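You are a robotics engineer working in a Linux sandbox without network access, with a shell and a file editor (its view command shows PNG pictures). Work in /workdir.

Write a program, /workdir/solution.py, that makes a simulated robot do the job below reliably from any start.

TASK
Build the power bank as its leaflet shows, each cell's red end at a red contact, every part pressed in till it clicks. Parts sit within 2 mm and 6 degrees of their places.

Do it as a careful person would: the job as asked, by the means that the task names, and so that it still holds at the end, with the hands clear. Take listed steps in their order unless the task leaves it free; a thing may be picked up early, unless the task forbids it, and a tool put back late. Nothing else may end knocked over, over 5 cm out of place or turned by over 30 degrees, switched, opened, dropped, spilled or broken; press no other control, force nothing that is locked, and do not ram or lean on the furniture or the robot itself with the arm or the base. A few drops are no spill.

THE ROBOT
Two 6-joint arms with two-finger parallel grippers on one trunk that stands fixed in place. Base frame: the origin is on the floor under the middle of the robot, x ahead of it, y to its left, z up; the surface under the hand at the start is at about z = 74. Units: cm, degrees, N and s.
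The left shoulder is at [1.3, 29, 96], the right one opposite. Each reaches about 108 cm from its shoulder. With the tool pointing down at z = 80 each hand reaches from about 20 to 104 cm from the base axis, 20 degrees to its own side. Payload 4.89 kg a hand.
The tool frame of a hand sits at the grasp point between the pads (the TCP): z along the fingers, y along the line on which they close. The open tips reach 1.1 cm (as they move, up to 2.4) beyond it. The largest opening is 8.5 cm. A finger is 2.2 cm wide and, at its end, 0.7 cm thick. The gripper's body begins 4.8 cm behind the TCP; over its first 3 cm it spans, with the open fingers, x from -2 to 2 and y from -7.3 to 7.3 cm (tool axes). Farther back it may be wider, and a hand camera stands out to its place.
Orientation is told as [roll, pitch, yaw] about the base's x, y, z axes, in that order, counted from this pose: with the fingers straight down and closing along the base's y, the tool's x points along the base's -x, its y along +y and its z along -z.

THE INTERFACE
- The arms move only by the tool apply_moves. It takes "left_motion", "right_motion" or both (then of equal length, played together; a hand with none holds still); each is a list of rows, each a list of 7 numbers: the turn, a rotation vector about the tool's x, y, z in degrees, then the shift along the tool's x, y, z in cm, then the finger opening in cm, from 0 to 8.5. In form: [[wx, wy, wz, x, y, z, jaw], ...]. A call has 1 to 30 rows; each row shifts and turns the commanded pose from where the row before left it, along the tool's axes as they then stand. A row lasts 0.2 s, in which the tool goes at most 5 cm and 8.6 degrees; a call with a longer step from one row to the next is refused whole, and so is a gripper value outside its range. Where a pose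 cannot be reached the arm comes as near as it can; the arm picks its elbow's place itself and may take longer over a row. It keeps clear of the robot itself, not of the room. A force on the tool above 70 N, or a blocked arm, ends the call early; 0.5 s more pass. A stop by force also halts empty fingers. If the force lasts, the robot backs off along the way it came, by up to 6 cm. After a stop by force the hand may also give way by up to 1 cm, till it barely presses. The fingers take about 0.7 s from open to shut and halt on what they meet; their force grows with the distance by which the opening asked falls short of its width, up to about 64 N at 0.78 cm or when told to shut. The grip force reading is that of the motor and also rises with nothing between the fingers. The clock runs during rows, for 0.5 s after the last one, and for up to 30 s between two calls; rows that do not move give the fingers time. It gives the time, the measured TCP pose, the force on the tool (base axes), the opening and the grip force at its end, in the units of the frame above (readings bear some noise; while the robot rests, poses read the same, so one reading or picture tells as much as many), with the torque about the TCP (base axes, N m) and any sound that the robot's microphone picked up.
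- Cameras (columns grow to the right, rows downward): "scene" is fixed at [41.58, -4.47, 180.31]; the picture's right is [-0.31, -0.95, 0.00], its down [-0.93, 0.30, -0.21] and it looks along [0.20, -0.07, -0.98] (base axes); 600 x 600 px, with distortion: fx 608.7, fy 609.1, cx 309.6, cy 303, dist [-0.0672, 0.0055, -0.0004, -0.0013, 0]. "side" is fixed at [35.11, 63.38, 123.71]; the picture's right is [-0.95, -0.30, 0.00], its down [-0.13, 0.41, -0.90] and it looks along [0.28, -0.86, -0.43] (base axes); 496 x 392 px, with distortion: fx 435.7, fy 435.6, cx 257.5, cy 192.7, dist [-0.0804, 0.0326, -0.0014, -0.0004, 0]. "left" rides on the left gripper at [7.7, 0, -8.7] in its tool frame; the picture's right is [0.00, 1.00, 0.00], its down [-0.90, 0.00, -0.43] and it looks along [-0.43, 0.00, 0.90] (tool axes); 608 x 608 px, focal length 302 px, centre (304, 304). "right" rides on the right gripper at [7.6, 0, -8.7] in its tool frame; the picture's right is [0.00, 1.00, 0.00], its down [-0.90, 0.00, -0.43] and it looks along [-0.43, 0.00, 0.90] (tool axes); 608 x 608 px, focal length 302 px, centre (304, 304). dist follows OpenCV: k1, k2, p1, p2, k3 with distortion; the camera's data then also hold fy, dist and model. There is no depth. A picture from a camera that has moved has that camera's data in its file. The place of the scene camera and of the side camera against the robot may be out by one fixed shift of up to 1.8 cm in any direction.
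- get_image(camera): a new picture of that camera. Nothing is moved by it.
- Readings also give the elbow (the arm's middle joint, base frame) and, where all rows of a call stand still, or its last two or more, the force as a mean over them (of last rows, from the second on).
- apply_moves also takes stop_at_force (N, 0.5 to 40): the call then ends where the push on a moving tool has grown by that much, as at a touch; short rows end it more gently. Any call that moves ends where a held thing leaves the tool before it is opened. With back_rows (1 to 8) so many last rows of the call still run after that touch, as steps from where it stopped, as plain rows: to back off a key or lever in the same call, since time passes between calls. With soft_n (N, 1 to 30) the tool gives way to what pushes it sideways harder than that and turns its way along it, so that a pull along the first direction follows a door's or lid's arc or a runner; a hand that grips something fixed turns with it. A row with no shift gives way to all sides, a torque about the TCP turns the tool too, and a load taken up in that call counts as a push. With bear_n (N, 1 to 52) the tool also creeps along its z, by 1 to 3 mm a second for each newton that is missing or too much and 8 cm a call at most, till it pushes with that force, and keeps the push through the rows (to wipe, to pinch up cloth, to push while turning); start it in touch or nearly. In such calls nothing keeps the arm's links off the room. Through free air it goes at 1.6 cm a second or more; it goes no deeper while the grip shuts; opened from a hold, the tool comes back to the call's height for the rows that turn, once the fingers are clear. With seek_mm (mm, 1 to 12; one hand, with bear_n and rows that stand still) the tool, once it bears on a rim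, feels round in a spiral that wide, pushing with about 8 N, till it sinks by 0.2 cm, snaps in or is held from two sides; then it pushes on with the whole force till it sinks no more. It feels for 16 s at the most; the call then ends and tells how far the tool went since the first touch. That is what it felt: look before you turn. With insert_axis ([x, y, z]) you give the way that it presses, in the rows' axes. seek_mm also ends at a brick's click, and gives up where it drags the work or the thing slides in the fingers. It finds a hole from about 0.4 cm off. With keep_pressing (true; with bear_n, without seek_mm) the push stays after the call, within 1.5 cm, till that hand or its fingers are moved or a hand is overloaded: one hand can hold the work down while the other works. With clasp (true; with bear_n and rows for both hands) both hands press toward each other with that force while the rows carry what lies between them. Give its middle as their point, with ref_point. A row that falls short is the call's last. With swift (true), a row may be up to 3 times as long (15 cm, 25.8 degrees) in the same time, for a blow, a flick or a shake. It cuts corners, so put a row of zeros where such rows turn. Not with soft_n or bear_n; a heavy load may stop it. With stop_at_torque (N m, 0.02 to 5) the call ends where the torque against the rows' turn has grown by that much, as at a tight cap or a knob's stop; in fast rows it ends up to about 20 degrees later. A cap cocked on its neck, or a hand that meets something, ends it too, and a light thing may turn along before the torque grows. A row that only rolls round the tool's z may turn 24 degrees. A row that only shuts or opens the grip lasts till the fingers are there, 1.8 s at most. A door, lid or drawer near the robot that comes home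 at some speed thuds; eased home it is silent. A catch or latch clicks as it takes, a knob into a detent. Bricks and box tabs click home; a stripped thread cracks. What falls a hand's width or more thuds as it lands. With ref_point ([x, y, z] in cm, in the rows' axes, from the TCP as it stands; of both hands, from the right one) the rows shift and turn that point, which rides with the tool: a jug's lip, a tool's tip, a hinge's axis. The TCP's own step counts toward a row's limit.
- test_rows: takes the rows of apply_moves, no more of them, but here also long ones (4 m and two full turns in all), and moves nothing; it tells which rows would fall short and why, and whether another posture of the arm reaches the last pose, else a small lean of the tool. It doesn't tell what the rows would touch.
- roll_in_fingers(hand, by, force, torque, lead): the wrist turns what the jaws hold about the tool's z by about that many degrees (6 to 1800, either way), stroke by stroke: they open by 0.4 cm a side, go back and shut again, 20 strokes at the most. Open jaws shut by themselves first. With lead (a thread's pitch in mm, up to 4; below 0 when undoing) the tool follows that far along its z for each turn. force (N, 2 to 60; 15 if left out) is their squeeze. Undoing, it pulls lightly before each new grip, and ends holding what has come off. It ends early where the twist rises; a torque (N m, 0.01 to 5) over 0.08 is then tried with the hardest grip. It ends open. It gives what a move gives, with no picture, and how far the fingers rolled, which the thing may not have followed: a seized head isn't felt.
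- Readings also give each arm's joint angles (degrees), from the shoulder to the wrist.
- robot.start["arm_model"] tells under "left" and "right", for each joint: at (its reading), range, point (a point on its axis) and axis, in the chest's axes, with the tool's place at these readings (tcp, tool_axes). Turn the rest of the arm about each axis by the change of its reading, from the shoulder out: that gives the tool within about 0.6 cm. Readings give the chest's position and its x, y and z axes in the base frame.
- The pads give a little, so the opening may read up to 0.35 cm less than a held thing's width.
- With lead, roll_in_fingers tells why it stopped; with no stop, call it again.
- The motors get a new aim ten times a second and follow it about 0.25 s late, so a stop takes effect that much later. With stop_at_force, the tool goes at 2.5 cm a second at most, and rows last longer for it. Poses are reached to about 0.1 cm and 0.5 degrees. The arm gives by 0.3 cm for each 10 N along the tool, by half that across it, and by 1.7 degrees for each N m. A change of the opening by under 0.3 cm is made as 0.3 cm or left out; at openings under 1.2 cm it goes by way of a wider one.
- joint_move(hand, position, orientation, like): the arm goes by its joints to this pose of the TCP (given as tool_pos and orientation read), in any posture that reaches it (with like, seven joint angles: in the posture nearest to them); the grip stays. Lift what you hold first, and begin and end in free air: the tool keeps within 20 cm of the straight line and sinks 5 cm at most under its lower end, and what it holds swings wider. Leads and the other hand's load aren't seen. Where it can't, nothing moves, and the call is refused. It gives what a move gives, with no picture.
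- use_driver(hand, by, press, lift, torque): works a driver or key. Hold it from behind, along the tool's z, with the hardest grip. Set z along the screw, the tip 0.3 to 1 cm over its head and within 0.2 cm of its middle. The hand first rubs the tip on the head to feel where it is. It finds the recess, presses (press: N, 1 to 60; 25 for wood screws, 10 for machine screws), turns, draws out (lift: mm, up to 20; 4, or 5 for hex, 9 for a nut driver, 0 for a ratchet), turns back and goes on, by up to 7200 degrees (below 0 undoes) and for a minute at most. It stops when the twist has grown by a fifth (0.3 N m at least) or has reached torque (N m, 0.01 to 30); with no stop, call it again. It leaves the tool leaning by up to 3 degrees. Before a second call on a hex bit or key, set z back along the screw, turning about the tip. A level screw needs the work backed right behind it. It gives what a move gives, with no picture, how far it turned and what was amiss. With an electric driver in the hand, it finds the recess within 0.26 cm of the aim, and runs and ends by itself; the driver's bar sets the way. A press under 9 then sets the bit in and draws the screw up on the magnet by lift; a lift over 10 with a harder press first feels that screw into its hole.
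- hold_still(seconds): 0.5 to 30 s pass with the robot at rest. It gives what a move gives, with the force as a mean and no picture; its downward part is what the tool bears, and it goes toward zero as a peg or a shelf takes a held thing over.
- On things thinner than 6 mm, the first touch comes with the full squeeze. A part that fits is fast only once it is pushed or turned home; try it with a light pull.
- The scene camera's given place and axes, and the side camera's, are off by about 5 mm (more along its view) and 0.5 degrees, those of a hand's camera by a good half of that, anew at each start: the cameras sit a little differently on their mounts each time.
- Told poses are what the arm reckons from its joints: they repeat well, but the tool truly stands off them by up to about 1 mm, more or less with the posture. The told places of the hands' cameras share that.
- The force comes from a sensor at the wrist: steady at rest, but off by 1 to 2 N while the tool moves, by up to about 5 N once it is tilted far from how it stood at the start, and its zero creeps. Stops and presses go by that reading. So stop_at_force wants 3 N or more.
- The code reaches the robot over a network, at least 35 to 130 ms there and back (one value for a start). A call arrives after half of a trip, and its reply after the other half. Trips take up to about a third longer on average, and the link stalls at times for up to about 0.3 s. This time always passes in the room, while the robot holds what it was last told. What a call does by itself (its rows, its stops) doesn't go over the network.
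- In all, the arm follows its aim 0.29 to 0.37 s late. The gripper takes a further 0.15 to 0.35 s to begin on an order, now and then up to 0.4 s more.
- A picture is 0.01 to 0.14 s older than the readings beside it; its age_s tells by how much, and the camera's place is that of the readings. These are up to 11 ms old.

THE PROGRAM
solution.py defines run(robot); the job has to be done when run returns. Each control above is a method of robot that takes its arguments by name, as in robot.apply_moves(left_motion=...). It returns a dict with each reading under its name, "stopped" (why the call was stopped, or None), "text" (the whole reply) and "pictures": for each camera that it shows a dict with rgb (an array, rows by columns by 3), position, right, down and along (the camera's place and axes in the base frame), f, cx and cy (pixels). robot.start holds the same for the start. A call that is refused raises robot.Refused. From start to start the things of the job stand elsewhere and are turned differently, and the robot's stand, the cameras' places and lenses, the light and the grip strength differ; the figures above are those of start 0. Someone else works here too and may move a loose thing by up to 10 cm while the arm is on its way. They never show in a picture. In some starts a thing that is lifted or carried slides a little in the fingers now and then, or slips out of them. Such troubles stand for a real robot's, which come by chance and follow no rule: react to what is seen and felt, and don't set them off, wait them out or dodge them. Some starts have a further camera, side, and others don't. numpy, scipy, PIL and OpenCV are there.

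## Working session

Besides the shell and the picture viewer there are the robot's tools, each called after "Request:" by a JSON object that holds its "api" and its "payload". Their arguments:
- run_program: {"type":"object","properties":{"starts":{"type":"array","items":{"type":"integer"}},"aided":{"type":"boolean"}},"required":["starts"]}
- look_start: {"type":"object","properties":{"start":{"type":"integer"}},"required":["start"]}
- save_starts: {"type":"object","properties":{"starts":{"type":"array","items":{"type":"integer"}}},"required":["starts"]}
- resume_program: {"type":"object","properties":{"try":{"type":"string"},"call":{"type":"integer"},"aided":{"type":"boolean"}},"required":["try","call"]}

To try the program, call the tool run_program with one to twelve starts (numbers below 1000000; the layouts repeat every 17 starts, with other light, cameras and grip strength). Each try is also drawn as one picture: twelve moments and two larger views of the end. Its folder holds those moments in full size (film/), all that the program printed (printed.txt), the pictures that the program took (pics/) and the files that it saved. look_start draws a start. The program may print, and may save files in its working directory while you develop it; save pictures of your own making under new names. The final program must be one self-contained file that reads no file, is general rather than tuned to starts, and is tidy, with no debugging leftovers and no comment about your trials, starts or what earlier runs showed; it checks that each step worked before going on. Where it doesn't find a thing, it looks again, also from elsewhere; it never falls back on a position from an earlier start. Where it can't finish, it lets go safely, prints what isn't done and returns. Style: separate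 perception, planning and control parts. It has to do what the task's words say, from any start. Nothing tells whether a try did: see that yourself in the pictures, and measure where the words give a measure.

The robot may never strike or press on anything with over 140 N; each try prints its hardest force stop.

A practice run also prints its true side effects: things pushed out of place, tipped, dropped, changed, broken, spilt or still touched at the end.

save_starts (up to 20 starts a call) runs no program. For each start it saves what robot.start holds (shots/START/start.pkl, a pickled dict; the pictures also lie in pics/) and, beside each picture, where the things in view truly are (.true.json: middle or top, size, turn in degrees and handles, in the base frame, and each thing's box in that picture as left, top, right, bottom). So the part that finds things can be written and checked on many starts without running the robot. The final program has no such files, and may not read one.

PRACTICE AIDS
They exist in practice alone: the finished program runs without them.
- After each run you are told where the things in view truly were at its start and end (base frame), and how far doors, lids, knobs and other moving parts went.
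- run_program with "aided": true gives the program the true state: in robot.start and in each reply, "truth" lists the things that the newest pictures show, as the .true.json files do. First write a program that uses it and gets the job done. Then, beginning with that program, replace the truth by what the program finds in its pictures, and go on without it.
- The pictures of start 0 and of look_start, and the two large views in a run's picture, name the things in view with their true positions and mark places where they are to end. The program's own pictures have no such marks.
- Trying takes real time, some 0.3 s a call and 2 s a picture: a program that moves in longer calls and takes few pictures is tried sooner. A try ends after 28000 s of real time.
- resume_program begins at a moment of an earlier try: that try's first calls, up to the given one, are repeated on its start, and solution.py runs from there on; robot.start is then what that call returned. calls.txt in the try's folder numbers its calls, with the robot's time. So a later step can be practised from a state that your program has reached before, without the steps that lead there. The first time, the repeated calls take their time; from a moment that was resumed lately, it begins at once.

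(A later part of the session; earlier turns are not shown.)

```bash
cd /workdir; ls; ls dev; wc -l dev/*.py; cat mk.py; cat dev/i2.py
```

```text
dev
dev_ctx4_backup
dev_ctx5_backup
dev_run025
dev_run030
dev_run035
mk.py
pics
runs
shots
solution.py
start0
tmp
base.py
base2.py
e1.py
e2.py
e3.py
e4.py
e5.py
e6.py
e7.py
hook.py
i1.py
i2.py
j1.py
p1_model.py
p2_perception.py
p3_planning.py
p4_control.py
plain.py
x1.py
x2.py
x3.py
x5.py
y1.py
    51 dev/base.py
    81 dev/base2.py
    16 dev/e1.py
    24 dev/e2.py
    27 dev/e3.py
    35 dev/e4.py
    33 dev/e5.py
    19 dev/e6.py
    31 dev/e7.py
   137 dev/hook.py
     6 dev/i1.py
     8 dev/i2.py
     9 dev/j1.py
   414 dev/p1_model.py
   647 dev/p2_perception.py
   508 dev/p3_planning.py
   792 dev/p4_control.py
     1 dev/plain.py
    37 dev/x1.py
    32 dev/x2.py
    21 dev/x3.py
    16 dev/x5.py
    19 dev/y1.py
  2964 total
"""mk.py final | mk.py dev [stop] [state.pkl] [extra.py]"""
import sys,base64,pickle
s=''.join(open(f'/workdir/dev/{n}.py').read() for n in ('p1_model','p2_perception','p3_planning','p4_control'))
a=sys.argv[1:]
if a[0]=='dev':
    st=[x for x in a if x.endswith('.pkl')]
    s+=f"\nSTOP={a[1] if len(a)>1 else 99}\nSTATE={base64.b64encode(open(st[0],'rb').read()) if st else None!r}\n"
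    for x in a:
        if x.endswith('.py'): s+=open(x).read()
    s+=open('/workdir/dev/hook.py').read()
    if st: print('resume call',pickle.load(open(st[0],'rb'))['n'])
compile(s,'s','exec');open('/workdir/solution.py','w').write(s)

CAP=2300
FORCE=0.2
SKIP=330
def INJECT(k):
    if not isinstance(k,int): return 0
    r=np.random.default_rng(int(abs(_S['b'].scene.bank[0,3])*1e5)+k).random()
    return 0 if LEAFLET[k].part is CELL else int(r<0.5) if k<6 else 1+int(r<0.35)
```

```bash
cd /workdir; mkdir -p dev_run040; cp dev/p*_*.py dev/hook.py dev_run040/; python3 mk.py dev 99 dev/i2.py; wc solution.py; cat dev/hook.py
```

```text
  2509  15343 129682 solution.py


# ---- dev hooks
import pickle as _pk, base64 as _b64
_L=open('log.txt','w',buffering=1);_S={'n':0,'t':0,'truth':None,'quiet':0,'q':[]}
_NM={'white bottom shell':'white bottom','grey middle shell':'grey middle','cell':'lithium','torch module':'torch','control board':'control','fuse':'fuse','display':'charge','top cover':'top cover','window pane':'pane','power button':'button'}
def _f(T): return f'({T[0,3]:.2f},{T[1,3]:.2f},{T[2,3]:.2f}) y{yaw_of(T):.1f} p{pitch_of(T):.1f} r{roll_of(T):.1f}'
def _log(*a): print(f"[{_S['n']}]",*a,file=_L)
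def _true(part,pose,truth):
    c=[t for t in truth or [] if _NM[part.name.split(',')[0]] in t['name']]
    if not c: return ''
    mid=carry(pose,(0,0,(part.top+part.bottom)/2 if 'shell' not in part.name else (0.75 if 'white' in part.name else 1.19)))
    t=min(c,key=lambda t:np.linalg.norm(t['centre']-mid));k=len(part.turns)
    return f"err {np.round(mid-t['centre'],2)} {wrapped((yaw_of(pose)-t['yaw'])*k)/k:.1f} tilt {t['tilt']}"
class _Cap(Exception): pass
class _Skip(Exception): pass
class _R:
    def __init__(s,r): s.r=r;s.start=r.start;s.Refused=r.Refused
    def __getattr__(s,k):
        def f(**a):
            drop=False
            if _S['n']>globals().get('CAP',1150)+_S.get('n0',0): raise _Cap()
            if _S.get('until') and _S['n']>_S['until']: _S['until']=0;raise _Skip()
            if k=='apply_moves' and _S.get('drop') is not None and _S['b'].arm.load and _S['b'].arm.side+'_motion' in a:
                arm=_S['b'].arm;key=arm.side+'_motion';rows=a[key];n=int(_S['drop']);_S['drop']-=len(rows)+2
                if n<len(rows):
                    n=max(n,0);a[key]=[r[:6]+[r[6] if i<n else min(8.5,arm.gap+0.9)] for i,r in enumerate(rows[:n+2])]+[[0]*6+[min(8.5,arm.gap+0.9)]]*(len(rows)<29);drop=True;_S['drop']=None;_S['force']=np.random.default_rng(_S['n']).random()<globals().get('FORCE',0);_log('INJECT',arm.load.name)
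            d=getattr(s.r,k)(**a)
            if drop: d['stopped']='the held thing left the tool (injected)'
            _S['n']+=1;_S['t']=d.get('time',_S['t'])
            if k=='get_image':
                _S['truth']=d.get('truth');_S['pic']=d['pictures'][a['camera']]
                if d.get('heard'): _log('heard',d['heard'])
            else:
                h='left' if 'left_motion' in a else 'right';rows=a.get(h+'_motion',[]);w=d[h+'_gripper_width']
                _log(h[0],len(rows),d[h+'_tool_pos'],d[h+'_orientation'],f"tip {d[h+'_tool_pos'][2]-fingertip(w)-74:.2f} F",d[h+'_force'],'w',w,d[h+'_grip_force'],d.get('heard',''),d['stopped'] or '',*[x for x in d['text'].split('\n') if 'short' in x or 'reach' in x][:1])
            return d
        return f
_look=Arm.look
def _look2(s):
    v=_look(s);pic=_S['pic'];v.truth=_S['truth'];v.n=_S['n']
    _pk.dump(dict(hand=v.hand,side=s.side,white=s.eye.white,corr=s.eye.correction,opening=s.gap+0.25 if s.load else s.opening,png=cv2.imencode('.png',pic['rgb'][...,::-1])[1].tobytes(),cam={k:x for k,x in pic.items() if k!='rgb'},truth=v.truth,load=s.load and s.load.name,grip=s.grip),open(f'v{v.n}.pkl','wb'));return v
Arm.look=_look2
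_measure=measure
def measure(part,sightings,prior,spread,mount_spread=None):
    pose,sup=_measure(part,sightings,prior,spread,mount_spread);v=sightings[-1][0]
    if not _S['quiet']:
        _log('   fit',part.name,[x[0].n for x in sightings],_f(pose),np.round(sup,2),_true(part,pose,v.truth),'inhand '+_f(inverse(v.hand)@pose) if spread is HELD else '')
        if mount_spread is not None: _log('   cal',np.round(untwist(v.eye.correction),3))
    return pose,sup
_sight=sight
def sight(view,part,*a,**k):
    _S['quiet']+=1;r=_sight(view,part,*a,**k);_S['quiet']-=1
    _log('   sight',part.name,view.n,' | '.join(f'{q:.2f} {_f(p)[:-12]}' for q,p in r[:4])) if not _S['q'] else 0;return r
_survey=Builder.survey
def _survey2(b):
    _S['q']=1;_survey(b);_S['q']=0;W=b.scene.wanted();_log('survey wall',b.scene.room.wall,*[p.name[:7]+' '+' '.join(f'({x[0,3]:.0f},{x[1,3]:.0f})' for x in v[:W[p]]) for p,v in b.scene.loose.items()]);_pk.dump(b.scene.room.__dict__,open('room.pkl','wb'))
Builder.survey=_survey2
def _state(b):
    return dict(n=_S['n'],room=dict(b.scene.room.__dict__,bare=np.packbits(b.scene.room.bare)),loose={p.name:v for p,v in b.scene.loose.items()},bank=b.scene.bank,done=[LEAFLET.index(x) for x in b.scene.done],arm=b.arm.side,
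                arms=[(a.eye.white,a.eye.correction,a.aim,a.jaw,a.reach.shoulder) for a in b.arms])
_persist=Builder.persist
def _persist2(b,action,*a):
    _S['b']=b;k=LEAFLET.index(b.step) if action.__name__=='fit' else action.__name__
    if isinstance(k,int):
        _pk.dump(_state(b),open(f'state{k}.pkl','wb'))
        if k>=STOP: raise Setback('dev stop')
    _S['k']=k;_S['left']=_S.get('inject',lambda k:0)(k)
    _log('=====',k,b.step.part.name if isinstance(k,int) else '',f"t={_S['t']}")
    if not globals().get('SKIP') or not isinstance(k,int): return _persist(b,action,*a)
    _S['until']=_S['n']+SKIP
    try: _persist(b,action,*a);_S['until']=0
    except (_Skip,Setback) as e:
        _S['until']=0;_S['drop']=None;print('FAILED',k,b.step.part.name,e)
        if b.step.part.is_shell and k<10: raise Setback('dev')
        for arm in b.arms: arm.aim=arm.pose
        b.recover()
        if b.arm.load: b.lay_aside(0)
        if b.step.part.is_shell: raise Setback('dev')
        if b.step not in b.scene.done: b.scene.done.append(b.step)
        b.scene.stray=None
Builder.persist=_persist2
_S['inject']=globals().get('INJECT',lambda k:0)
_take=Builder.take
def _take2(b,part,seat):
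    _S['b']=b;_S['drop']=None;_take(b,part,seat)
    if _S.get('left') and b.arm.load:
        _S['left']-=1;_S['drop']=np.random.default_rng(int(abs(b.arm.pose[0,3])*1e4)).uniform(-4,24)
Builder.take=_take2
_setin=Builder.set_in
def _setin2(b,*a): _S['drop']=None;_setin(b,*a)
Builder.set_in=_setin2
_find=Scene.find
def _find2(sc,part,views,near,radius):
    import time;t=time.time();_S['quiet']+=1;r=_find(sc,part,views,near,radius);_S['quiet']-=1
    tr=[x for v in views for x in v.truth or []]
    _pk.dump(dict(state=_state(_S['b']),stray=sc.stray,part=part.name,views=[v.n for v in views],near=near,radius=radius,res=r),open(f'find{views[-1].n}.pkl','wb'))
    _log('   FIND',part.name,[v.n for v in views],f'{time.time()-t:.0f}s',' | '.join(f'{q:.2f} {np.round(part.middle(p),1)} t{tilt_of(p):.0f} {_true(part,p,tr)}' for q,p in r[:3]));return r
Scene.find=_find2
_seize=Arm.seize
def _seize2(s,part,pose,hand,width,grazes,doubt=0.4):
    _log('   SEIZE',part.name,_f(hand),f'w{width:.2f} grazes {grazes} doubt {doubt}');return _seize(s,part,pose,hand,width,grazes,doubt)
Arm.seize=_seize2
_aside=Builder.lay_aside
def _aside2(b,lean): _log('   ASIDE lean',lean);_aside(b,lean)
Builder.lay_aside=_aside2
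_slide=Builder.push
def _slide2(b,part,pose,relief,doubt,shifts,rise):
    n=_S['n'];r=_slide(b,part,pose,relief,doubt,shifts,rise);_log('   SLIDE',len(shifts),r,np.round((b.scene.stray-pose)[:2,3],1) if r else '');return r
Builder.push=_slide2
_retrieve=Builder.retrieve
def _retrieve2(b,part,seat):
    if _S.get('force') and not b.tried: b.tried=[frame(),frame()]
    _S['force']=0;return _retrieve(b,part,seat)
Builder.retrieve=_retrieve2
def print(*a,**k):
    import builtins
    if 'file' in k: return builtins.print(*a,**k)
    _log('PRINT',*a)
    if not str(a[0]).startswith('Setback'): builtins.print(f"[{_S['n']}]",*[str(x)[:100] for x in a])
if STATE:
    _st=_pk.loads(_b64.b64decode(STATE));_init=Builder.__init__
    def _init2(b,robot):
        robot.start.setdefault('arm_model',{s:{'point':[x[4]-robot.start['chest position']]} for s,x in zip(('right','left'),_st['arms'])})
        _init(b,robot);_S['n']=_S['n0']=_st['n'];r=b.scene.room;sh=r.bare.shape;r.__dict__.update(_st['room']);r.bare=np.unpackbits(r.bare)[:sh[0]*sh[1]].reshape(sh)>0
        P={s.part.name:s.part for s in LEAFLET};b.scene.loose={P[n]:v for n,v in _st['loose'].items() if n in P};b.scene.bank=_st['bank'];b.scene.done=LEAFLET[:_st['done']] if isinstance(_st['done'],int) else [LEAFLET[k] for k in _st['done']];_S['b']=b;b.surveys=1
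        for a,x in zip(b.arms,_st['arms']):
            a.eye.white,a.eye.correction,a.aim,a.jaw=x[:4]
            if a.side==_st['arm']: b.arm=a
    def _build(b):
        if 'EXP' in globals(): return EXP(b)
        while len(b.scene.done)<len(LEAFLET): b.begin(next(s for s in LEAFLET if s not in b.scene.done));b.persist(b.fit)
    Builder.__init__=_init2;Builder.build=_build
_run=run
def run(robot):
    try: _run(_R(robot))
    except _Cap: print('dev cap')
```

Request:
{"api": "run_program", "payload": {"starts": [130,131,132,133,134,135,136,137], "aided": true}}

```text
start 130: the program ran to its end; ended at 2030 s after 1256 calls; force stops 0; side effects: none; picture: runs/041_start130/film.png
truly, at the start (base frame, cm): white bottom shell middle [43.8, -21.5, 74.7], turned -29.0 degrees; grey middle shell middle [54.9, -43.3, 75.2], turned 104.0 degrees; torch module middle [69.5, -7.3, 75.7], turned -98.0 degrees; green control board middle [72.3, -12.7, 75.8], turned -84.0 degrees; charge display middle [75.1, -7.3, 75.7], turned -80.0 degrees; red blade fuse middle [75.1, -17.7, 75.4], turned -90.0 degrees; red blade fuse middle [69.5, -17.7, 75.4], turned -90.0 degrees; teal top cover middle [70.2, -46.4, 74.6], turned 62.0 degrees; smoked window pane middle [75.1, -24.3, 75.4], turned -97.0 degrees; orange power button middle [57.5, -10.7, 74.6], turned -142.0 degrees; green lithium cell middle [56.0, 8.4, 75.4], turned 171.0 degrees; green lithium cell middle [62.7, 20.8, 74.9], turned -23.0 degrees; green lithium cell middle [65.9, 11.7, 75.4], turned -90.0 degrees; green lithium cell middle [68.2, 19.1, 75.2], turned -114.0 degrees; green lithium cell middle [40.7, -0.8, 74.9], turned 96.0 degrees; green lithium cell middle [61.7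, 2.3, 75.4], turned -90.0 degrees
truly, at the end (base frame, cm): white bottom shell middle [38.3, -18.4, 74.7], turned -91.0 degrees; grey middle shell middle [38.3, -18.4, 76.4], turned -91.0 degrees; torch module middle [38.1, -25.7, 74.8], turned -91.0 degrees; green control board middle [38.1, -25.9, 76.9], turned -92.0 degrees; charge display middle [37.5, -25.9, 77.6], turned -91.0 degrees; teal top cover middle [38.3, -18.4, 78.0], turned -91.0 degrees; smoked window pane middle [37.5, -25.9, 78.6], turned -91.0 degrees; orange power button middle [39.6, -25.9, 78.6], turned 47.0 degrees; green lithium cell middle [39.6, -12.8, 75.1], turned -91.0 degrees; green lithium cell middle [37.4, -12.7, 77.3], turned -92.0 degrees; green lithium cell middle [39.4, -19.9, 77.3], turned -92.0 degrees; green lithium cell middle [39.6, -12.8, 77.3], turned -92.0 degrees; green lithium cell middle [37.2, -19.8, 75.1], turned -92.0 degrees; green lithium cell middle [39.4, -19.9, 75.2], turned -91.0 degrees; green lithium cell middle [37.2, -19.8, 77.3], turned -91.0 degrees; green lithium cell middle [37.4, -12.7, 75.1], turned -91.0 degrees
[454] FAILED 4 torch module too many setbacks
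[1256] The power bank is built; every part clicked in.

start 131: the program ran to its end; ended at 2400 s after 1411 calls; force stops 2, the hardest at 103 N; side effects: none; picture: runs/041_start131/film.png
truly, at the start (base frame, cm): white bottom shell middle [47.1, -24.7, 74.7], turned -180.0 degrees; grey middle shell middle [44.6, -48.3, 75.2], turned 74.0 degrees; torch module middle [69.7, -18.4, 75.7], turned -93.0 degrees; green control board middle [73.0, -23.5, 75.8], turned -79.0 degrees; charge display middle [75.2, -17.9, 75.7], turned -75.0 degrees; red blade fuse middle [76.2, -28.3, 75.4], turned -85.0 degrees; red blade fuse middle [70.6, -28.8, 75.4], turned -85.0 degrees; teal top cover middle [71.8, -54.8, 74.6], turned -87.0 degrees; smoked window pane middle [76.8, -34.8, 75.4], turned -92.0 degrees; orange power button middle [54.2, -13.2, 74.6], turned 3.0 degrees; green lithium cell middle [52.6, 13.2, 74.9], turned 9.0 degrees; green lithium cell middle [62.7, 2.6, 75.4], turned 89.0 degrees; green lithium cell middle [67.0, 6.7, 75.4], turned -92.0 degrees; green lithium cell middle [79.6, 3.7, 74.9], turned 50.0 degrees; green lithium cell middle [58.3, -6.8, 75.4], turned 89.0 degrees; green lithium cell middle [62.5, -6.8, 75.4], turned -91.0 degrees
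truly, at the end (base frame, cm): white bottom shell middle [45.7, -5.7, 74.7], turned -89.0 degrees; grey middle shell middle [45.7, -5.7, 76.4], turned -89.0 degrees; torch module middle [45.8, -13.0, 74.7], turned -90.0 degrees; green control board middle [45.8, -13.2, 76.9], turned -89.0 degrees; charge display middle [45.2, -13.2, 77.6], turned -90.0 degrees; red blade fuse middle [55.6, -22.6, 74.2], turned 135.0 degrees; teal top cover middle [45.7, -5.7, 78.0], turned -89.0 degrees; smoked window pane middle [45.2, -13.2, 78.6], turned -89.0 degrees; orange power button middle [47.3, -13.1, 78.6], turned 76.0 degrees; green lithium cell middle [44.6, 0.0, 75.1], turned -90.0 degrees; green lithium cell middle [46.9, -7.1, 77.3], turned -89.0 degrees; green lithium cell middle [46.8, 0.0, 75.2], turned -89.0 degrees; green lithium cell middle [46.8, 0.0, 77.3], turned -90.0 degrees; green lithium cell middle [44.6, -7.1, 75.1], turned -89.0 degrees; green lithium cell middle [46.8, -7.1, 75.2], turned -89.0 degrees; green lithium cell middle [44.6, 0.0, 77.2], turned -89.0 degrees
[851] FAILED 12 fuse 
[1308] FAILED 15 window pane 
[1411] The power bank is built; every part clicked in.

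start 132: the program ran to its end; ended at 1974 s after 1163 calls; force stops 0; side effects: none; picture: runs/041_start132/film.png
truly, at the start (base frame, cm): white bottom shell middle [44.3, 11.1, 74.7], turned -97.0 degrees; grey middle shell middle [43.7, -38.6, 75.2], turned -48.0 degrees; torch module middle [74.5, -7.3, 75.7], turned -98.0 degrees; green control board middle [77.3, -12.7, 75.8], turned -84.0 degrees; charge display middle [80.1, -7.3, 75.7], turned -80.0 degrees; red blade fuse middle [80.1, -17.7, 75.4], turned -90.0 degrees; red blade fuse middle [74.5, -17.7, 75.4], turned -90.0 degrees; teal top cover middle [77.7, -42.6, 74.6], turned 77.0 degrees; smoked window pane middle [80.1, -24.3, 75.4], turned -97.0 degrees; orange power button middle [62.4, -29.5, 74.6], turned 88.0 degrees; green lithium cell middle [62.5, 11.7, 75.4], turned -90.0 degrees; green lithium cell middle [66.7, 11.7, 75.4], turned 90.0 degrees; green lithium cell middle [70.9, 11.7, 75.4], turned -90.0 degrees; green lithium cell middle [75.1, 11.7, 75.4], turned -90.0 degrees; green lithium cell middle [62.4, 0.4, 75.5], turned -75.0 degrees; green lithium cell middle [66.7, 2.3, 75.4], turned -90.0 degrees
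truly, at the end (base frame, cm): white bottom shell middle [41.6, -4.5, 74.7], turned -93.0 degrees; grey middle shell middle [41.6, -4.5, 76.4], turned -93.0 degrees; torch module middle [41.3, -11.8, 74.7], turned -93.0 degrees; green control board middle [41.3, -11.9, 76.9], turned -92.0 degrees; charge display middle [40.7, -11.9, 77.6], turned -93.0 degrees; red blade fuse middle [54.1, -10.0, 74.8], turned -44.0 degrees; teal top cover middle [41.6, -4.5, 78.0], turned -93.0 degrees; smoked window pane middle [40.7, -11.9, 78.6], turned -93.0 degrees; orange power button middle [42.8, -12.0, 78.6], turned 33.0 degrees; green lithium cell middle [40.8, 1.3, 75.2], turned -92.0 degrees; green lithium cell middle [40.5, -5.8, 77.3], turned -93.0 degrees; green lithium cell middle [43.0, 1.2, 75.2], turned -93.0 degrees; green lithium cell middle [40.8, 1.3, 77.3], turned -93.0 degrees; green lithium cell middle [40.5, -5.8, 75.2], turned -92.0 degrees; green lithium cell middle [42.7, -5.9, 75.2], turned -93.0 degrees; green lithium cell middle [42.7, -5.9, 77.3], turned -93.0 degrees
[939] FAILED 12 fuse 
[1163] The power bank is built; every part clicked in.

start 133: the program ran to its end; ended at 1711 s after 1064 calls; force stops 0; side effects: none; picture: runs/041_start133/film.png
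truly, at the start (base frame, cm): white bottom shell middle [56.2, -14.9, 74.7], turned 175.0 degrees; grey middle shell middle [59.7, -45.2, 75.2], turned -144.0 degrees; torch module middle [80.6, -9.2, 75.7], turned -95.0 degrees; green control board middle [83.7, -14.5, 75.8], turned -81.0 degrees; charge display middle [86.2, -8.9, 75.7], turned -77.0 degrees; red blade fuse middle [86.8, -19.3, 75.4], turned -87.0 degrees; red blade fuse middle [81.2, -19.6, 75.4], turned -87.0 degrees; teal top cover middle [83.2, -43.3, 74.6], turned 64.0 degrees; smoked window pane middle [87.1, -25.9, 75.4], turned -94.0 degrees; orange power button middle [71.9, -16.0, 74.6], turned -126.0 degrees; green lithium cell middle [69.7, 10.8, 75.4], turned 176.0 degrees; green lithium cell middle [65.5, 18.9, 74.9], turned -172.0 degrees; green lithium cell middle [79.3, 11.6, 75.4], turned 11.0 degrees; green lithium cell middle [88.4, 8.8, 74.9], turned 76.0 degrees; green lithium cell middle [65.5, -0.3, 75.4], turned -97.0 degrees; green lithium cell middle [71.7, 2.3, 75.4], turned -90.0 degrees
truly, at the end (base frame, cm): white bottom shell middle [43.2, -10.4, 74.7], turned -67.0 degrees; grey middle shell middle [43.2, -10.4, 76.4], turned -67.0 degrees; torch module middle [46.0, -17.1, 74.7], turned -67.0 degrees; green control board middle [46.1, -17.3, 76.9], turned -66.0 degrees; charge display middle [45.5, -17.5, 77.6], turned -67.0 degrees; red blade fuse middle [46.1, -15.1, 77.2], turned -64.0 degrees; teal top cover middle [43.2, -10.4, 78.0], turned -67.0 degrees; smoked window pane middle [45.5, -17.5, 78.6], turned -67.0 degrees; orange power button middle [47.5, -16.7, 78.6], turned 116.0 degrees; green lithium cell middle [42.0, -4.7, 75.1], turned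 -67.0 degrees; green lithium cell middle [39.9, -5.6, 75.2], turned -67.0 degrees; green lithium cell middle [39.9, -5.6, 77.2], turned -67.0 degrees; green lithium cell middle [41.9, -4.7, 77.3], turned -67.0 degrees; green lithium cell middle [42.7, -12.1, 75.2], turned -67.0 degrees; green lithium cell middle [44.7, -11.3, 75.2], turned -67.0 degrees; green lithium cell middle [42.7, -12.1, 77.2], turned -66.0 degrees
[1064] The power bank is built; every part clicked in.

start 134: the program ran to its end; ended at 1922 s after 1104 calls; force stops 0; side effects: none; picture: runs/041_start134/film.png
truly, at the start (base frame, cm): white bottom shell middle [59.2, -22.4, 74.7], turned -21.0 degrees; grey middle shell middle [49.8, -46.7, 75.2], turned -84.0 degrees; torch module middle [74.5, -17.3, 75.7], turned -98.0 degrees; green control board middle [77.3, -22.7, 75.8], turned -84.0 degrees; charge display middle [80.1, -17.3, 75.7], turned -80.0 degrees; red blade fuse middle [80.1, -27.7, 75.4], turned -90.0 degrees; red blade fuse middle [74.5, -27.7, 75.4], turned -90.0 degrees; teal top cover middle [63.7, -54.6, 74.6], turned -78.0 degrees; smoked window pane middle [80.1, -34.3, 75.4], turned -97.0 degrees; orange power button middle [82.8, -10.8, 74.6], turned -76.0 degrees; green lithium cell middle [59.3, 2.0, 75.4], turned 0.0 degrees; green lithium cell middle [66.7, 1.7, 75.4], turned 90.0 degrees; green lithium cell middle [70.9, 1.7, 75.4], turned -90.0 degrees; green lithium cell middle [83.2, 3.8, 74.9], turned 148.0 degrees; green lithium cell middle [62.5, -7.7, 75.4], turned 90.0 degrees; green lithium cell middle [66.7, -7.7, 75.4], turned -90.0 degrees
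truly, at the end (base frame, cm): white bottom shell middle [44.5, -15.3, 74.7], turned -90.0 degrees; grey middle shell middle [44.5, -15.3, 76.4], turned -90.0 degrees; torch module middle [44.4, -22.6, 74.7], turned -91.0 degrees; green control board middle [44.4, -22.8, 76.9], turned -90.0 degrees; charge display middle [43.8, -22.8, 77.6], turned -91.0 degrees; teal top cover middle [44.5, -15.3, 78.0], turned -90.0 degrees; smoked window pane middle [43.8, -22.8, 78.6], turned -91.0 degrees; orange power button middle [45.9, -22.8, 78.6], turned -164.0 degrees; green lithium cell middle [43.4, -9.6, 75.2], turned -90.0 degrees; green lithium cell middle [43.4, -16.7, 77.2], turned -91.0 degrees; green lithium cell middle [45.6, -9.6, 75.2], turned -91.0 degrees; green lithium cell middle [45.6, -9.6, 77.2], turned -90.0 degrees; green lithium cell middle [43.4, -16.7, 75.2], turned -90.0 degrees; green lithium cell middle [45.6, -16.7, 75.2], turned -91.0 degrees; green lithium cell middle [45.6, -16.7, 77.3], turned -91.0 degrees; green lithium cell middle [43.4, -9.6, 77.3], turned -91.0 degrees
[1104] The power bank is built; every part clicked in.

start 135: the program ran to its end; ended at 1203 s after 739 calls; force stops 0; side effects: none; picture: runs/041_start135/film.png
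truly, at the start (base frame, cm): white bottom shell middle [49.9, -23.0, 74.7], turned 163.0 degrees; grey middle shell middle [55.5, -40.6, 75.2], turned -86.0 degrees; torch module middle [70.0, -17.9, 75.7], turned -104.0 degrees; green control board middle [72.2, -23.6, 75.8], turned -90.0 degrees; charge display middle [75.6, -18.6, 75.7], turned -86.0 degrees; red blade fuse middle [74.4, -28.9, 75.4], turned -96.0 degrees; red blade fuse middle [68.9, -28.3, 75.4], turned -96.0 degrees; teal top cover middle [71.0, -52.1, 74.6], turned -9.0 degrees; smoked window pane middle [73.7, -35.5, 75.4], turned -103.0 degrees; orange power button middle [44.2, -44.8, 74.6], turned -22.0 degrees; green lithium cell middle [48.6, 14.1, 74.9], turned 16.0 degrees; green lithium cell middle [61.7, 6.7, 75.4], turned 90.0 degrees; green lithium cell middle [65.9, 6.7, 75.4], turned -90.0 degrees; green lithium cell middle [79.8, 9.9, 74.9], turned -108.0 degrees; green lithium cell middle [57.5, -2.7, 75.4], turned 90.0 degrees; green lithium cell middle [61.7, -2.7, 75.4], turned -90.0 degrees
truly, at the end (base frame, cm): white bottom shell middle [45.1, -10.9, 74.7], turned -89.0 degrees; grey middle shell middle [45.1, -10.9, 76.4], turned -89.0 degrees; torch module middle [45.2, -18.2, 74.7], turned -89.0 degrees; green control board middle [45.2, -18.3, 76.9], turned -90.0 degrees; charge display middle [44.6, -18.3, 77.6], turned -89.0 degrees; teal top cover middle [45.1, -10.9, 78.0], turned -89.0 degrees; smoked window pane middle [44.6, -18.3, 78.6], turned -89.0 degrees; orange power button middle [46.7, -18.3, 78.6], turned -28.0 degrees; green lithium cell middle [43.9, -5.2, 75.2], turned -89.0 degrees; green lithium cell middle [46.2, -12.3, 77.3], turned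 -89.0 degrees; green lithium cell middle [46.2, -5.2, 75.2], turned -90.0 degrees; green lithium cell middle [46.2, -5.2, 77.3], turned -90.0 degrees; green lithium cell middle [44.0, -12.3, 75.2], turned -89.0 degrees; green lithium cell middle [46.2, -12.3, 75.2], turned -88.0 degrees; green lithium cell middle [44.0, -12.3, 77.3], turned -90.0 degrees; green lithium cell middle [43.9, -5.2, 77.3], turned -89.0 degrees
[739] The power bank is built; every part clicked in.

start 136: the program ran to its end; ended at 1420 s after 849 calls; force stops 0; side effects: none; picture: runs/041_start136/film.png
truly, at the start (base frame, cm): white bottom shell middle [50.9, -24.0, 74.7], turned 169.0 degrees; grey middle shell middle [59.6, -43.4, 75.2], turned 94.0 degrees; torch module middle [76.2, -12.6, 75.7], turned -96.0 degrees; green control board middle [79.3, -17.9, 75.8], turned -82.0 degrees; charge display middle [81.8, -12.4, 75.7], turned -78.0 degrees; red blade fuse middle [82.3, -22.7, 75.4], turned -88.0 degrees; red blade fuse middle [76.7, -23.0, 75.4], turned -88.0 degrees; teal top cover middle [75.8, -47.6, 74.6], turned 69.0 degrees; smoked window pane middle [82.5, -29.3, 75.4], turned -95.0 degrees; orange power button middle [76.1, -4.4, 74.6], turned -1.0 degrees; green lithium cell middle [54.3, -2.0, 74.9], turned -118.0 degrees; green lithium cell middle [72.3, 16.5, 75.4], turned 84.0 degrees; green lithium cell middle [76.5, 16.1, 75.4], turned -96.0 degrees; green lithium cell middle [80.7, 15.7, 75.4], turned -96.0 degrees; green lithium cell middle [60.1, -8.5, 74.9], turned -105.0 degrees; green lithium cell middle [71.3, 7.2, 75.4], turned -96.0 degrees
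truly, at the end (base frame, cm): white bottom shell middle [43.5, -10.4, 74.7], turned -92.0 degrees; grey middle shell middle [43.5, -10.4, 76.4], turned -92.0 degrees; torch module middle [43.2, -17.7, 74.7], turned -92.0 degrees; green control board middle [43.2, -17.8, 76.9], turned -91.0 degrees; charge display middle [42.6, -17.8, 77.6], turned -92.0 degrees; teal top cover middle [43.5, -10.4, 78.0], turned -92.0 degrees; smoked window pane middle [42.6, -17.8, 78.6], turned -92.0 degrees; orange power button middle [44.7, -17.9, 78.6], turned -59.0 degrees; green lithium cell middle [42.3, -11.7, 75.2], turned -93.0 degrees; green lithium cell middle [44.5, -11.8, 77.2], turned -92.0 degrees; green lithium cell middle [42.6, -4.6, 77.3], turned -92.0 degrees; green lithium cell middle [44.8, -4.7, 77.3], turned -92.0 degrees; green lithium cell middle [44.5, -11.8, 75.2], turned -92.0 degrees; green lithium cell middle [42.6, -4.6, 75.2], turned -92.0 degrees; green lithium cell middle [42.3, -11.7, 77.3], turned -92.0 degrees; green lithium cell middle [44.8, -4.7, 75.2], turned -92.0 degrees
[849] The power bank is built; every part clicked in.

start 137: the program ran to its end; ended at 1328 s after 907 calls; force stops 1, the hardest at 70 N; side effects: none; picture: runs/041_start137/film.png
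truly, at the start (base frame, cm): white bottom shell middle [65.4, -24.6, 74.7], turned -96.0 degrees; grey middle shell middle [47.6, -29.1, 75.2], turned -20.0 degrees; torch module middle [74.6, -8.3, 75.7], turned -98.0 degrees; green control board middle [77.4, -13.7, 75.8], turned -84.0 degrees; charge display middle [80.2, -8.3, 75.7], turned -80.0 degrees; red blade fuse middle [80.2, -18.7, 75.4], turned -90.0 degrees; red blade fuse middle [74.6, -18.7, 75.4], turned -90.0 degrees; teal top cover middle [75.4, -45.3, 74.6], turned -105.0 degrees; smoked window pane middle [80.1, -25.3, 75.4], turned -97.0 degrees; orange power button middle [55.5, -9.4, 74.6], turned 68.0 degrees; green lithium cell middle [43.9, 10.4, 74.9], turned 18.0 degrees; green lithium cell middle [67.0, 21.7, 74.9], turned -41.0 degrees; green lithium cell middle [70.9, 11.7, 75.4], turned -90.0 degrees; green lithium cell middle [75.1, 11.7, 75.4], turned -90.0 degrees; green lithium cell middle [54.3, 9.5, 74.9], turned -15.0 degrees; green lithium cell middle [66.7, 2.3, 75.4], turned -90.0 degrees
truly, at the end (base frame, cm): white bottom shell middle [45.4, -9.7, 74.7], turned -90.0 degrees; grey middle shell middle [45.4, -9.7, 76.4], turned -90.0 degrees; torch module middle [45.4, -17.0, 74.7], turned -90.0 degrees; green control board middle [45.4, -17.2, 76.9], turned -90.0 degrees; charge display middle [44.8, -17.2, 77.6], turned -90.0 degrees; red blade fuse middle [44.5, -15.2, 77.2], turned -90.0 degrees; red blade fuse middle [46.3, -15.2, 77.3], turned 90.0 degrees; teal top cover middle [45.4, -9.7, 78.0], turned -90.0 degrees; smoked window pane middle [44.8, -17.2, 78.6], turned -90.0 degrees; orange power button middle [46.9, -17.2, 78.6], turned 90.0 degrees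; green lithium cell middle [44.3, -11.1, 75.2], turned -90.0 degrees; green lithium cell middle [44.3, -4.0, 77.3], turned -90.0 degrees; green lithium cell middle [46.5, -4.0, 75.2], turned -89.0 degrees; green lithium cell middle [46.5, -11.1, 77.3], turned -90.0 degrees; green lithium cell middle [46.5, -11.1, 75.2], turned -90.0 degrees; green lithium cell middle [44.3, -4.0, 75.2], turned -90.0 degrees
[907] The power bank is built; every part clicked in.
```

```bash
cd /workdir; python3 tmp/ev2.py 041 | cut -c1-1500
```

```text
== 041_start130
 3 cell [161-215]: 169:SLIP 187:F1.2(55.7,8.,75.5)t0/11e0.1 
 4 torch module [215-458]: 222:INJ 241:F0.9(62.2,-8.6,74.5)t178/180e0.1 251:aside65 F0.9(49.2,-7.8,75.4)t90/90e0.1 276:aside65 F1.9(49.3,-8.,74.7)t0/0e0.3 304:SLIP 313:"left arm fell short of its way" 318:"left arm fell short of its way" 321:"left arm fell short of its way" 326:"left arm fell short of its way" 329:"left arm fell short of its way" 334:"left arm fell short of its way" 337:"left arm fell short of its way" 342:"left arm fell short of its way" 345:"left arm fell short of its way" 350:"left arm fell short of its way" 353:"left arm fell short of its way" 358:"left arm fell short of its way" 361:"left arm fell short of its way" 366:"left arm fell short of its way" 369:"left arm fell short of its way" 374:"left arm fell short of its way" 377:"left arm fell short of its way" 382:"left arm fell short of its way" ...+21
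 5 grey middle shell [458-542]: 466:INJ 485:F1.8(46.2,-26.1,76.2)t7/7e0.0 498:slide[1.9,4.6] F1.8(46.6,-25.3,76.2)t6/7e0.1 
 10 control board [669-743]: 676:INJ 696:F1.7(72.1,-12.4,75.8)t0/0e0.0 700:INJ F1.7(52.7,-20.3,74.6)t0/0e0.1 
 11 fuse [743-821]: 750:INJ 769:F1.2(53.2,-22.1,74.2)t72/90e0.1 
 13 display [854-953]: 861:INJ 880:F1.9(73.5,-7.5,75.3)t30/31e0.1 885:aside-20 F1.9(48.9,-8.1,74.5)t0/0e0.1 910:INJ F1.9(36.9,-25.8,77.8)t0/0e0.1 
 14 top cover [953-1110]: 961:INJ 980:F1.7(58.2,-33.5,74.6)t0/0e0.1 1056:"top cover has not clicked in" F1.7(38.1,-18.3,78.1)t0/1e0.2 
 15 window pane [1110-1165]: 1118:INJ 1137:F1.9(58.9,-25.,74.2)t0/0e0.1 
 16 power button [1165--1]: 1172:INJ 1191:F1.0(57.5,-10.8,75.1)t180/0e0.5 1199:aside65 F0.9(52.7,-9.6,74.6)t90/90e0.1 
== 041_start131
 10 control board [373-450]: 380:INJ 399:F1.8(72.3,-22.,75.6)t30/30e0.0 403:aside-20 F1.8(54.8,-21.9,74.6)t0/0e0.1 
 11 fuse [450-520]: 457:INJ 476:F1.3(50.5,-14.6,74.1)t83/90e0.1 
 12 fuse [520-865]: 528:INJ 547:F1.0(55.7,-15.8,74.6)t89/90e0.1 560:topple[-0.5,1.6] F1.3(55.5,-15.1,74.1)t78/90e0.1 581:"fingers did not close on fuse" F1.3(55.3,-14.7,74.2)t77/90e0.0 598:slide- 606:SLIP F1.3(55.2,-14.8,74.3)t83/90e0.2 630:"left arm stopped: stopped in row 1 (left hand): forc" F1.3(55.2,-14.8,74.3)t83/90e0.1 655:"right arm stopped: stopped in row 1 (right hand): fo" 660:SLIP F0.9(55.1,-14.9,74.3)t85/90e0.2 672:slide- 680:aside0 681:SLIP F1.3(59.9,-21.4,74.2)t73/90e0.1 711:slide[-1.6,2.5] F1.3(58.7,-19.4,74.2)t78/90e0.0 750:INJ F1.1(46.6,-11.6,77.9)t37/35e0.4 769:topple- 778:aside0 F1.1(54.9,-22.2,74.6)t88/90e0.1 ...+4
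 13 display [865-916]: 872:INJ 891:F1.9(74.9,-17.8,75.8)t0/0e0.1 
 14 top cover [916-977]: 923:INJ 942:F1.8(66.1,-43.2,74.9)t4/4e0.1 
 15 window pane [977-1313]: 984:INJ 1003:F2.0(71.4,-32.,74.5)t0/0e0.2 1014:slide[-4.7,-1.6] F1.8(66.9,-33.8,74.5)t0/169e0.1 1032:SLIP F1.9(66.1,-34.,74.2)t0/180e0.1 1052:"something is in way of fingers at window pane" F1.9(66.2,-34.,74.2)t0/180e0.1 1078:slide[-2.9,0.9] F1.9(66.1,-34.,74.2)t0/180e0.1 1099:aside0 F1.9(55.,-21.9,74.2)t0/170e0.3 1163:"window pane has not clicked in" F1.9(44.6,-13.4,78.7)t0/180e0.2 1189:"fingers did not close on window pane" F1.9(44.8,-13.4,78.7)t0/180e0.2 1237:"window pane has not clicked in" F1.9(45.,-13.3,78.7)t0/180e0.3 1264:SLIP F1.8(44.9,-13.5,78.7)t0/180e0.2 1308:"FAILED 15 window pane" 1313:"right arm fell short of its way" 
 16 power button [1313--1]: 1331:F0.9(51.6,-12.4,74.9)t180/180e0.3 1340:aside65 1361:F0.9(55.9,-15.9,74.6)t90/90e0.0 1378:INJ F1.1(47.2,-13.1,78.8)t0/0e0.1 
== 041_start132
 2 cell [126-191]: 148:"cell lies aslant in its bay" 165:F1.0(40.9,1.5,75.9)t5/5e0.1 
 5 grey middle shell [247-307]: 255:INJ 274:F1.8(49.2,-4.4,75.2)t0/0e0.1 
 10 control board [423-482]: 430:INJ 449:F1.7(65.8,-12.3,74.7)t0/0e0.2 
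 11 fuse [482-608]: 492:INJ 511:F0.6(40.2,-9.9,77.7)t49/49e0.1 511:topple- 520:aside0 F1.0(54.5,-10.4,74.5)t87/90e0.1 554:topple[-1.3,-1.1] F1.1(53.9,-11.,74.2)t92/90e0.1 
 12 fuse [608-953]: 616:INJ 633:F1.2(84.4,-19.2,74.2)t82/90e0.0 636:"something is in way of fingers at fuse" F1.3(84.4,-19.2,74.2)t83/90e0.0 652:"something is in way of fingers at fuse" F1.3(84.4,-19.2,74.)t79/90e0.2 665:slide- 669:"something is in way of fingers at fuse" F1.4(84.4,-19.2,74.)t82/90e0.2 686:"something is in way of fingers at fuse" F1.2(84.4,-19.2,74.2)t85/90e0.0 702:"something is in way of fingers at fuse" F1.2(84.4,-19.2,74.1)t95/90e0.1 715:slide- 719:"something is in way of fingers at fuse" F1.1(84.4,-19.2,74.3)t96/90e0.1 737:"something is in way of fingers at fuse" F1.3(84.4,-19.2,74.1)t70/90e0.1 753:"something is in way of fingers at fuse" F1.2(84.4,-19.2,74.3)t91/90e0.1 776:slide[,0.,-3.] F- F1.2(84.4,-19.2,74.2)t85/90e0.0 793:"something is in way of fingers at fuse" F1.2(84.4,-19.2,74.3)t88/90e0.1 ...+9
 14 top cover [977-1060]: 984:INJ 1003:F1.7(67.7,-31.4,74.7)t0/2e0.2 1016:slide[,2.2,-4.5] F1.8(69.9,-35.7,74.6)t0/0e0.1 
 15 window pane [1060-1100]: 1069:INJ 1088:F1.9(40.6,-12.,78.7)t0/0e0.2 
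 16 power button [1100--1]: 1107:INJ 1126:F1.0(62.3,-29.5,74.6)t0/0e0.1 1136:"power button does not enter its seat" 
== 041_start133
 7 cell [284-378]: 305:"cell lies aslant in its bay" 322:F1.0(46.,-7.1,78.)t8/3e2.3 332:aside0 F1.1(55.4,-9.6,75.)t0/6e9.7 
 10 control board [437-486]: 445:INJ 460:F1.7(83.9,-14.7,75.9)t0/0e0.1 
 11 fuse [486-663]: 493:INJ 512:F0.9(43.9,-11.1,77.6)t46/35e0.1 524:"bank comes up with fuse" F0.6(43.9,-11.1,77.5)t54/35e0.2 550:aside10 551:"fuse has left fingers" F1.0(56.3,-9.8,74.5)t87/90e0.2 581:topple[,1.1,-1.3] F1.3(56.8,-10.3,74.1)t76/90e0.1 605:slide[-0.1,-3.,] F0.7(56.8,-11.1,74.2)t85/90e0.1 
 12 fuse [663-737]: 670:INJ 689:F1.3(54.6,-12.4,74.2)t86/90e0.1 
 13 display [737-857]: 745:INJ 764:F1.9(58.7,-12.3,74.5)t0/0e0.1 790:"display does not lie ready in its seat" F1.9(45.1,-15.,78.6)t13/13e0.1 822:"display does not enter its seat" 
 14 top cover [857-926]: 866:INJ 883:survey 
 15 window pane [926-1008]: 933:INJ 952:F2.0(64.8,-20.5,74.2)t0/0e0.1 964:slide[-0.6,5.,] F1.9(64.8,-20.1,74.2)t0/0e0.1 
 16 power button [1008--1]: 1015:INJ 1034:F1.0(60.7,-16.3,74.7)t0/0e0.1 
== 041_start134
 0 cell [67-119]: 75:SLIP 93:F1.1(57.1,-10.6,75.1)t5/34e0.1 
 4 torch module [214-263]: 222:INJ 241:F1.9(59.8,-17.3,74.6)t0/0e0.3 
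 5 grey middle shell [263-319]: 270:INJ 289:F1.8(51.9,-19.6,75.2)t0/0e0.1 
 10 control board [434-485]: 441:INJ 460:F1.8(53.5,-18.7,74.6)t0/0e0.1 
 11 fuse [485-660]: 494:INJ 513:F1.1(45.2,-15.5,77.8)t87/90e0.1 513:topple- 523:aside30 F1.2(54.1,-10.2,74.2)t75/90e0.1 568:INJ F1.1(52.5,-8.3,74.5)t89/90e0.0 599:topple[,1.1,-1.3] F1.3(53.,-8.8,74.1)t78/90e0.1 
 12 fuse [660-762]: 667:INJ 686:F1.0(76.1,-26.2,74.7)t74/90e0.1 698:slide[-2.1,2.1] F1.0(74.9,-24.4,74.6)t78/90e0.1 
 13 display [762-835]: 770:INJ 789:F1.9(77.3,-16.9,75.)t0/0e0.1 806:"display does not enter its seat" 
 14 top cover [835-919]: 844:INJ 863:F1.8(49.5,-15.1,75.7)t26/25e0.2 876:slide[,-0.1,-13.5] F1.8(49.6,-27.6,74.6)t0/0e0.1 
 16 power button [944--1]: 951:INJ 970:F0.9(77.4,-12.9,74.7)t90/90e0.1 973:"something is in way of fingers at power button" F0.9(77.4,-12.9,74.7)t90/90e0.2 993:"something is in way of fingers at power button" F1.0(77.4,-12.9,74.7)t90/90e0.2 1020:slide[4.1,2.9] F1.0(83.8,-10.2,74.6)t60/56e0.2 1038:aside30 F0.9(54.,-10.1,74.7)t90/90e0.1 1072:INJ F1.0(45.9,-22.7,78.7)t0/0e0.1 
== 041_start135
 10 control board [366-418]: 373:INJ 392:F1.8(71.6,-23.6,75.8)t0/0e0.1 
 14 top cover [506-620]: 519:INJ 538:F1.8(59.7,-23.7,74.7)t0/2e0.2 551:slide[-4.4,-2.4] F1.8(55.4,-26.1,74.6)t0/0e0.1 567:INJ F1.8(53.1,-13.9,74.6)t0/0e0.1 
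 15 window pane [620-675]: 627:INJ 646:F1.8(73.7,-35.7,75.4)t0/0e0.1 646:slide- 
 16 power button [675--1]: 682:INJ 701:F0.8(44.7,-39.7,74.6)t0/0e0.1 707:INJ F0.9(46.7,-18.4,78.7)t0/0e0.1 
== 041_start136
 2 cell [131-181]: 138:SLIP 156:F1.1(71.3,7.2,75.4)t0/3e0.0 
 7 cell [295-354]: 304:SLIP 322:F1.2(50.7,-11.2,74.9)t0/77e0.0 
 10 control board [412-453]: 422:INJ 441:F1.7(43.7,-17.4,77.)t0/0e0.1 
 11 fuse [453-551]: 460:INJ 479:F0.8(75.3,-25.8,74.6)t68/90e0.1 490:slide[-4.5,-2.1] F1.2(72.7,-27.,74.2)t86/90e0.1 
 12 fuse [551-620]: 559:INJ 578:F0.9(74.1,-16.7,74.7)t97/90e0.2 
 14 top cover [649-734]: 656:INJ 675:F1.8(56.8,-19.9,74.6)t0/0e0.1 687:slide[,3.3,-3.8] F1.8(60.1,-23.4,74.6)t0/0e0.1 
 15 window pane [734-787]: 741:INJ 760:F1.9(58.3,-22.2,74.2)t0/0e0.1 
 16 power button [787--1]: 794:INJ 813:F0.8(60.,-10.4,74.6)t90/90e0.1 
== 041_start137
 4 torch module [186-227]: 195:INJ 214:F1.9(45.,-17.2,74.8)t0/0e0.0 
 11 fuse [412-468]: 420:INJ 439:F1.0(80.2,-18.7,75.3)t0/0e0.1 
 12 fuse [468-646]: 520:"right arm stopped: stopped in row 1 (right hand): fo" 537:F0.9(46.3,-15.6,78.)t177/180e0.1 537:topple- 546:aside0 F0.8(55.,-17.9,74.8)t179/180e0.1 580:topple[1.2,1.2] F1.2(55.8,-17.2,74.2)t73/90e0.1 
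 13 display [646-705]: 653:INJ 672:F1.9(44.1,-17.2,77.6)t0/0e0.0 
 14 top cover [705-776]: 713:INJ 732:F1.8(62.9,-25.6,74.6)t0/0e0.1 
 15 window pane [776-833]: 783:INJ 802:F1.9(62.8,-21.4,74.2)t0/0e0.1 
 16 power button [833--1]: 840:INJ 859:F1.0(55.6,-9.4,74.6)t0/0e0.0 863:INJ F1.0(55.5,-9.5,74.6)t0/0e0.1 
```

```bash
cd /workdir; for r in 131 137; do grep -n -i "force" runs/041_start$r/log.txt | grep -v "has grown\|touch" | cut -c1-260 | head; done; ls runs/041_start131 | head -20
```

```text
709:[630] l 3 [55.75, -15.64, 76.75] [-6.8, -0.1, 117.2] tip 0.42 F [0.8, 1.4, 6.1] w 0.0 0.1  stopped in row 1 (left hand): the force on the tool passed its limit at 74 N (the readings are from after the stop); the commanded pose is now the measured one
710:[630] PRINT Setback: the left arm stopped: stopped in row 1 (left hand): the force on the tool passed its limit at 74 N (the readings are from after the stop); the commanded pose is now the measured one
734:[655] r 3 [55.55, -14.37, 76.77] [0.2, 0.0, 134.8] tip 0.44 F [-1.8, 0.1, 4.7] w 0.0 42.2  stopped in row 1 (right hand): the force on the tool passed its limit at 103 N (the readings are from after the stop); the commanded pose is now the measured one
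735:[655] PRINT Setback: the right arm stopped: stopped in row 1 (right hand): the force on the tool passed its limit at 103 N (the readings are from after the stop); the commanded pose is now the measured one
604:[520] r 1 [46.31, -15.98, 81.03] [1.4, 1.2, -90.4] tip 4.70 F [0.0, -0.6, 6.8] w 0.0 46.3  stopped in row 1 (right hand): the force on the tool passed its limit at 70 N (the readings are from after the stop); the commanded pose is now the measured one
605:[520] PRINT Setback: the right arm stopped: stopped in row 1 (right hand): the force on the tool passed its limit at 70 N (the readings are from after the stop); the commanded pose is now the measured one
calls.txt
film
film.png
find1003.pkl
find1020.pkl
find1026.pkl
find1043.pkl
find1049.pkl
find1063.pkl
find1069.pkl
find1084.pkl
find1090.pkl
find1113.pkl
find1119.pkl
find1174.pkl
find1180.pkl
find1200.pkl
find1206.pkl
find1248.pkl
find1254.pkl
```

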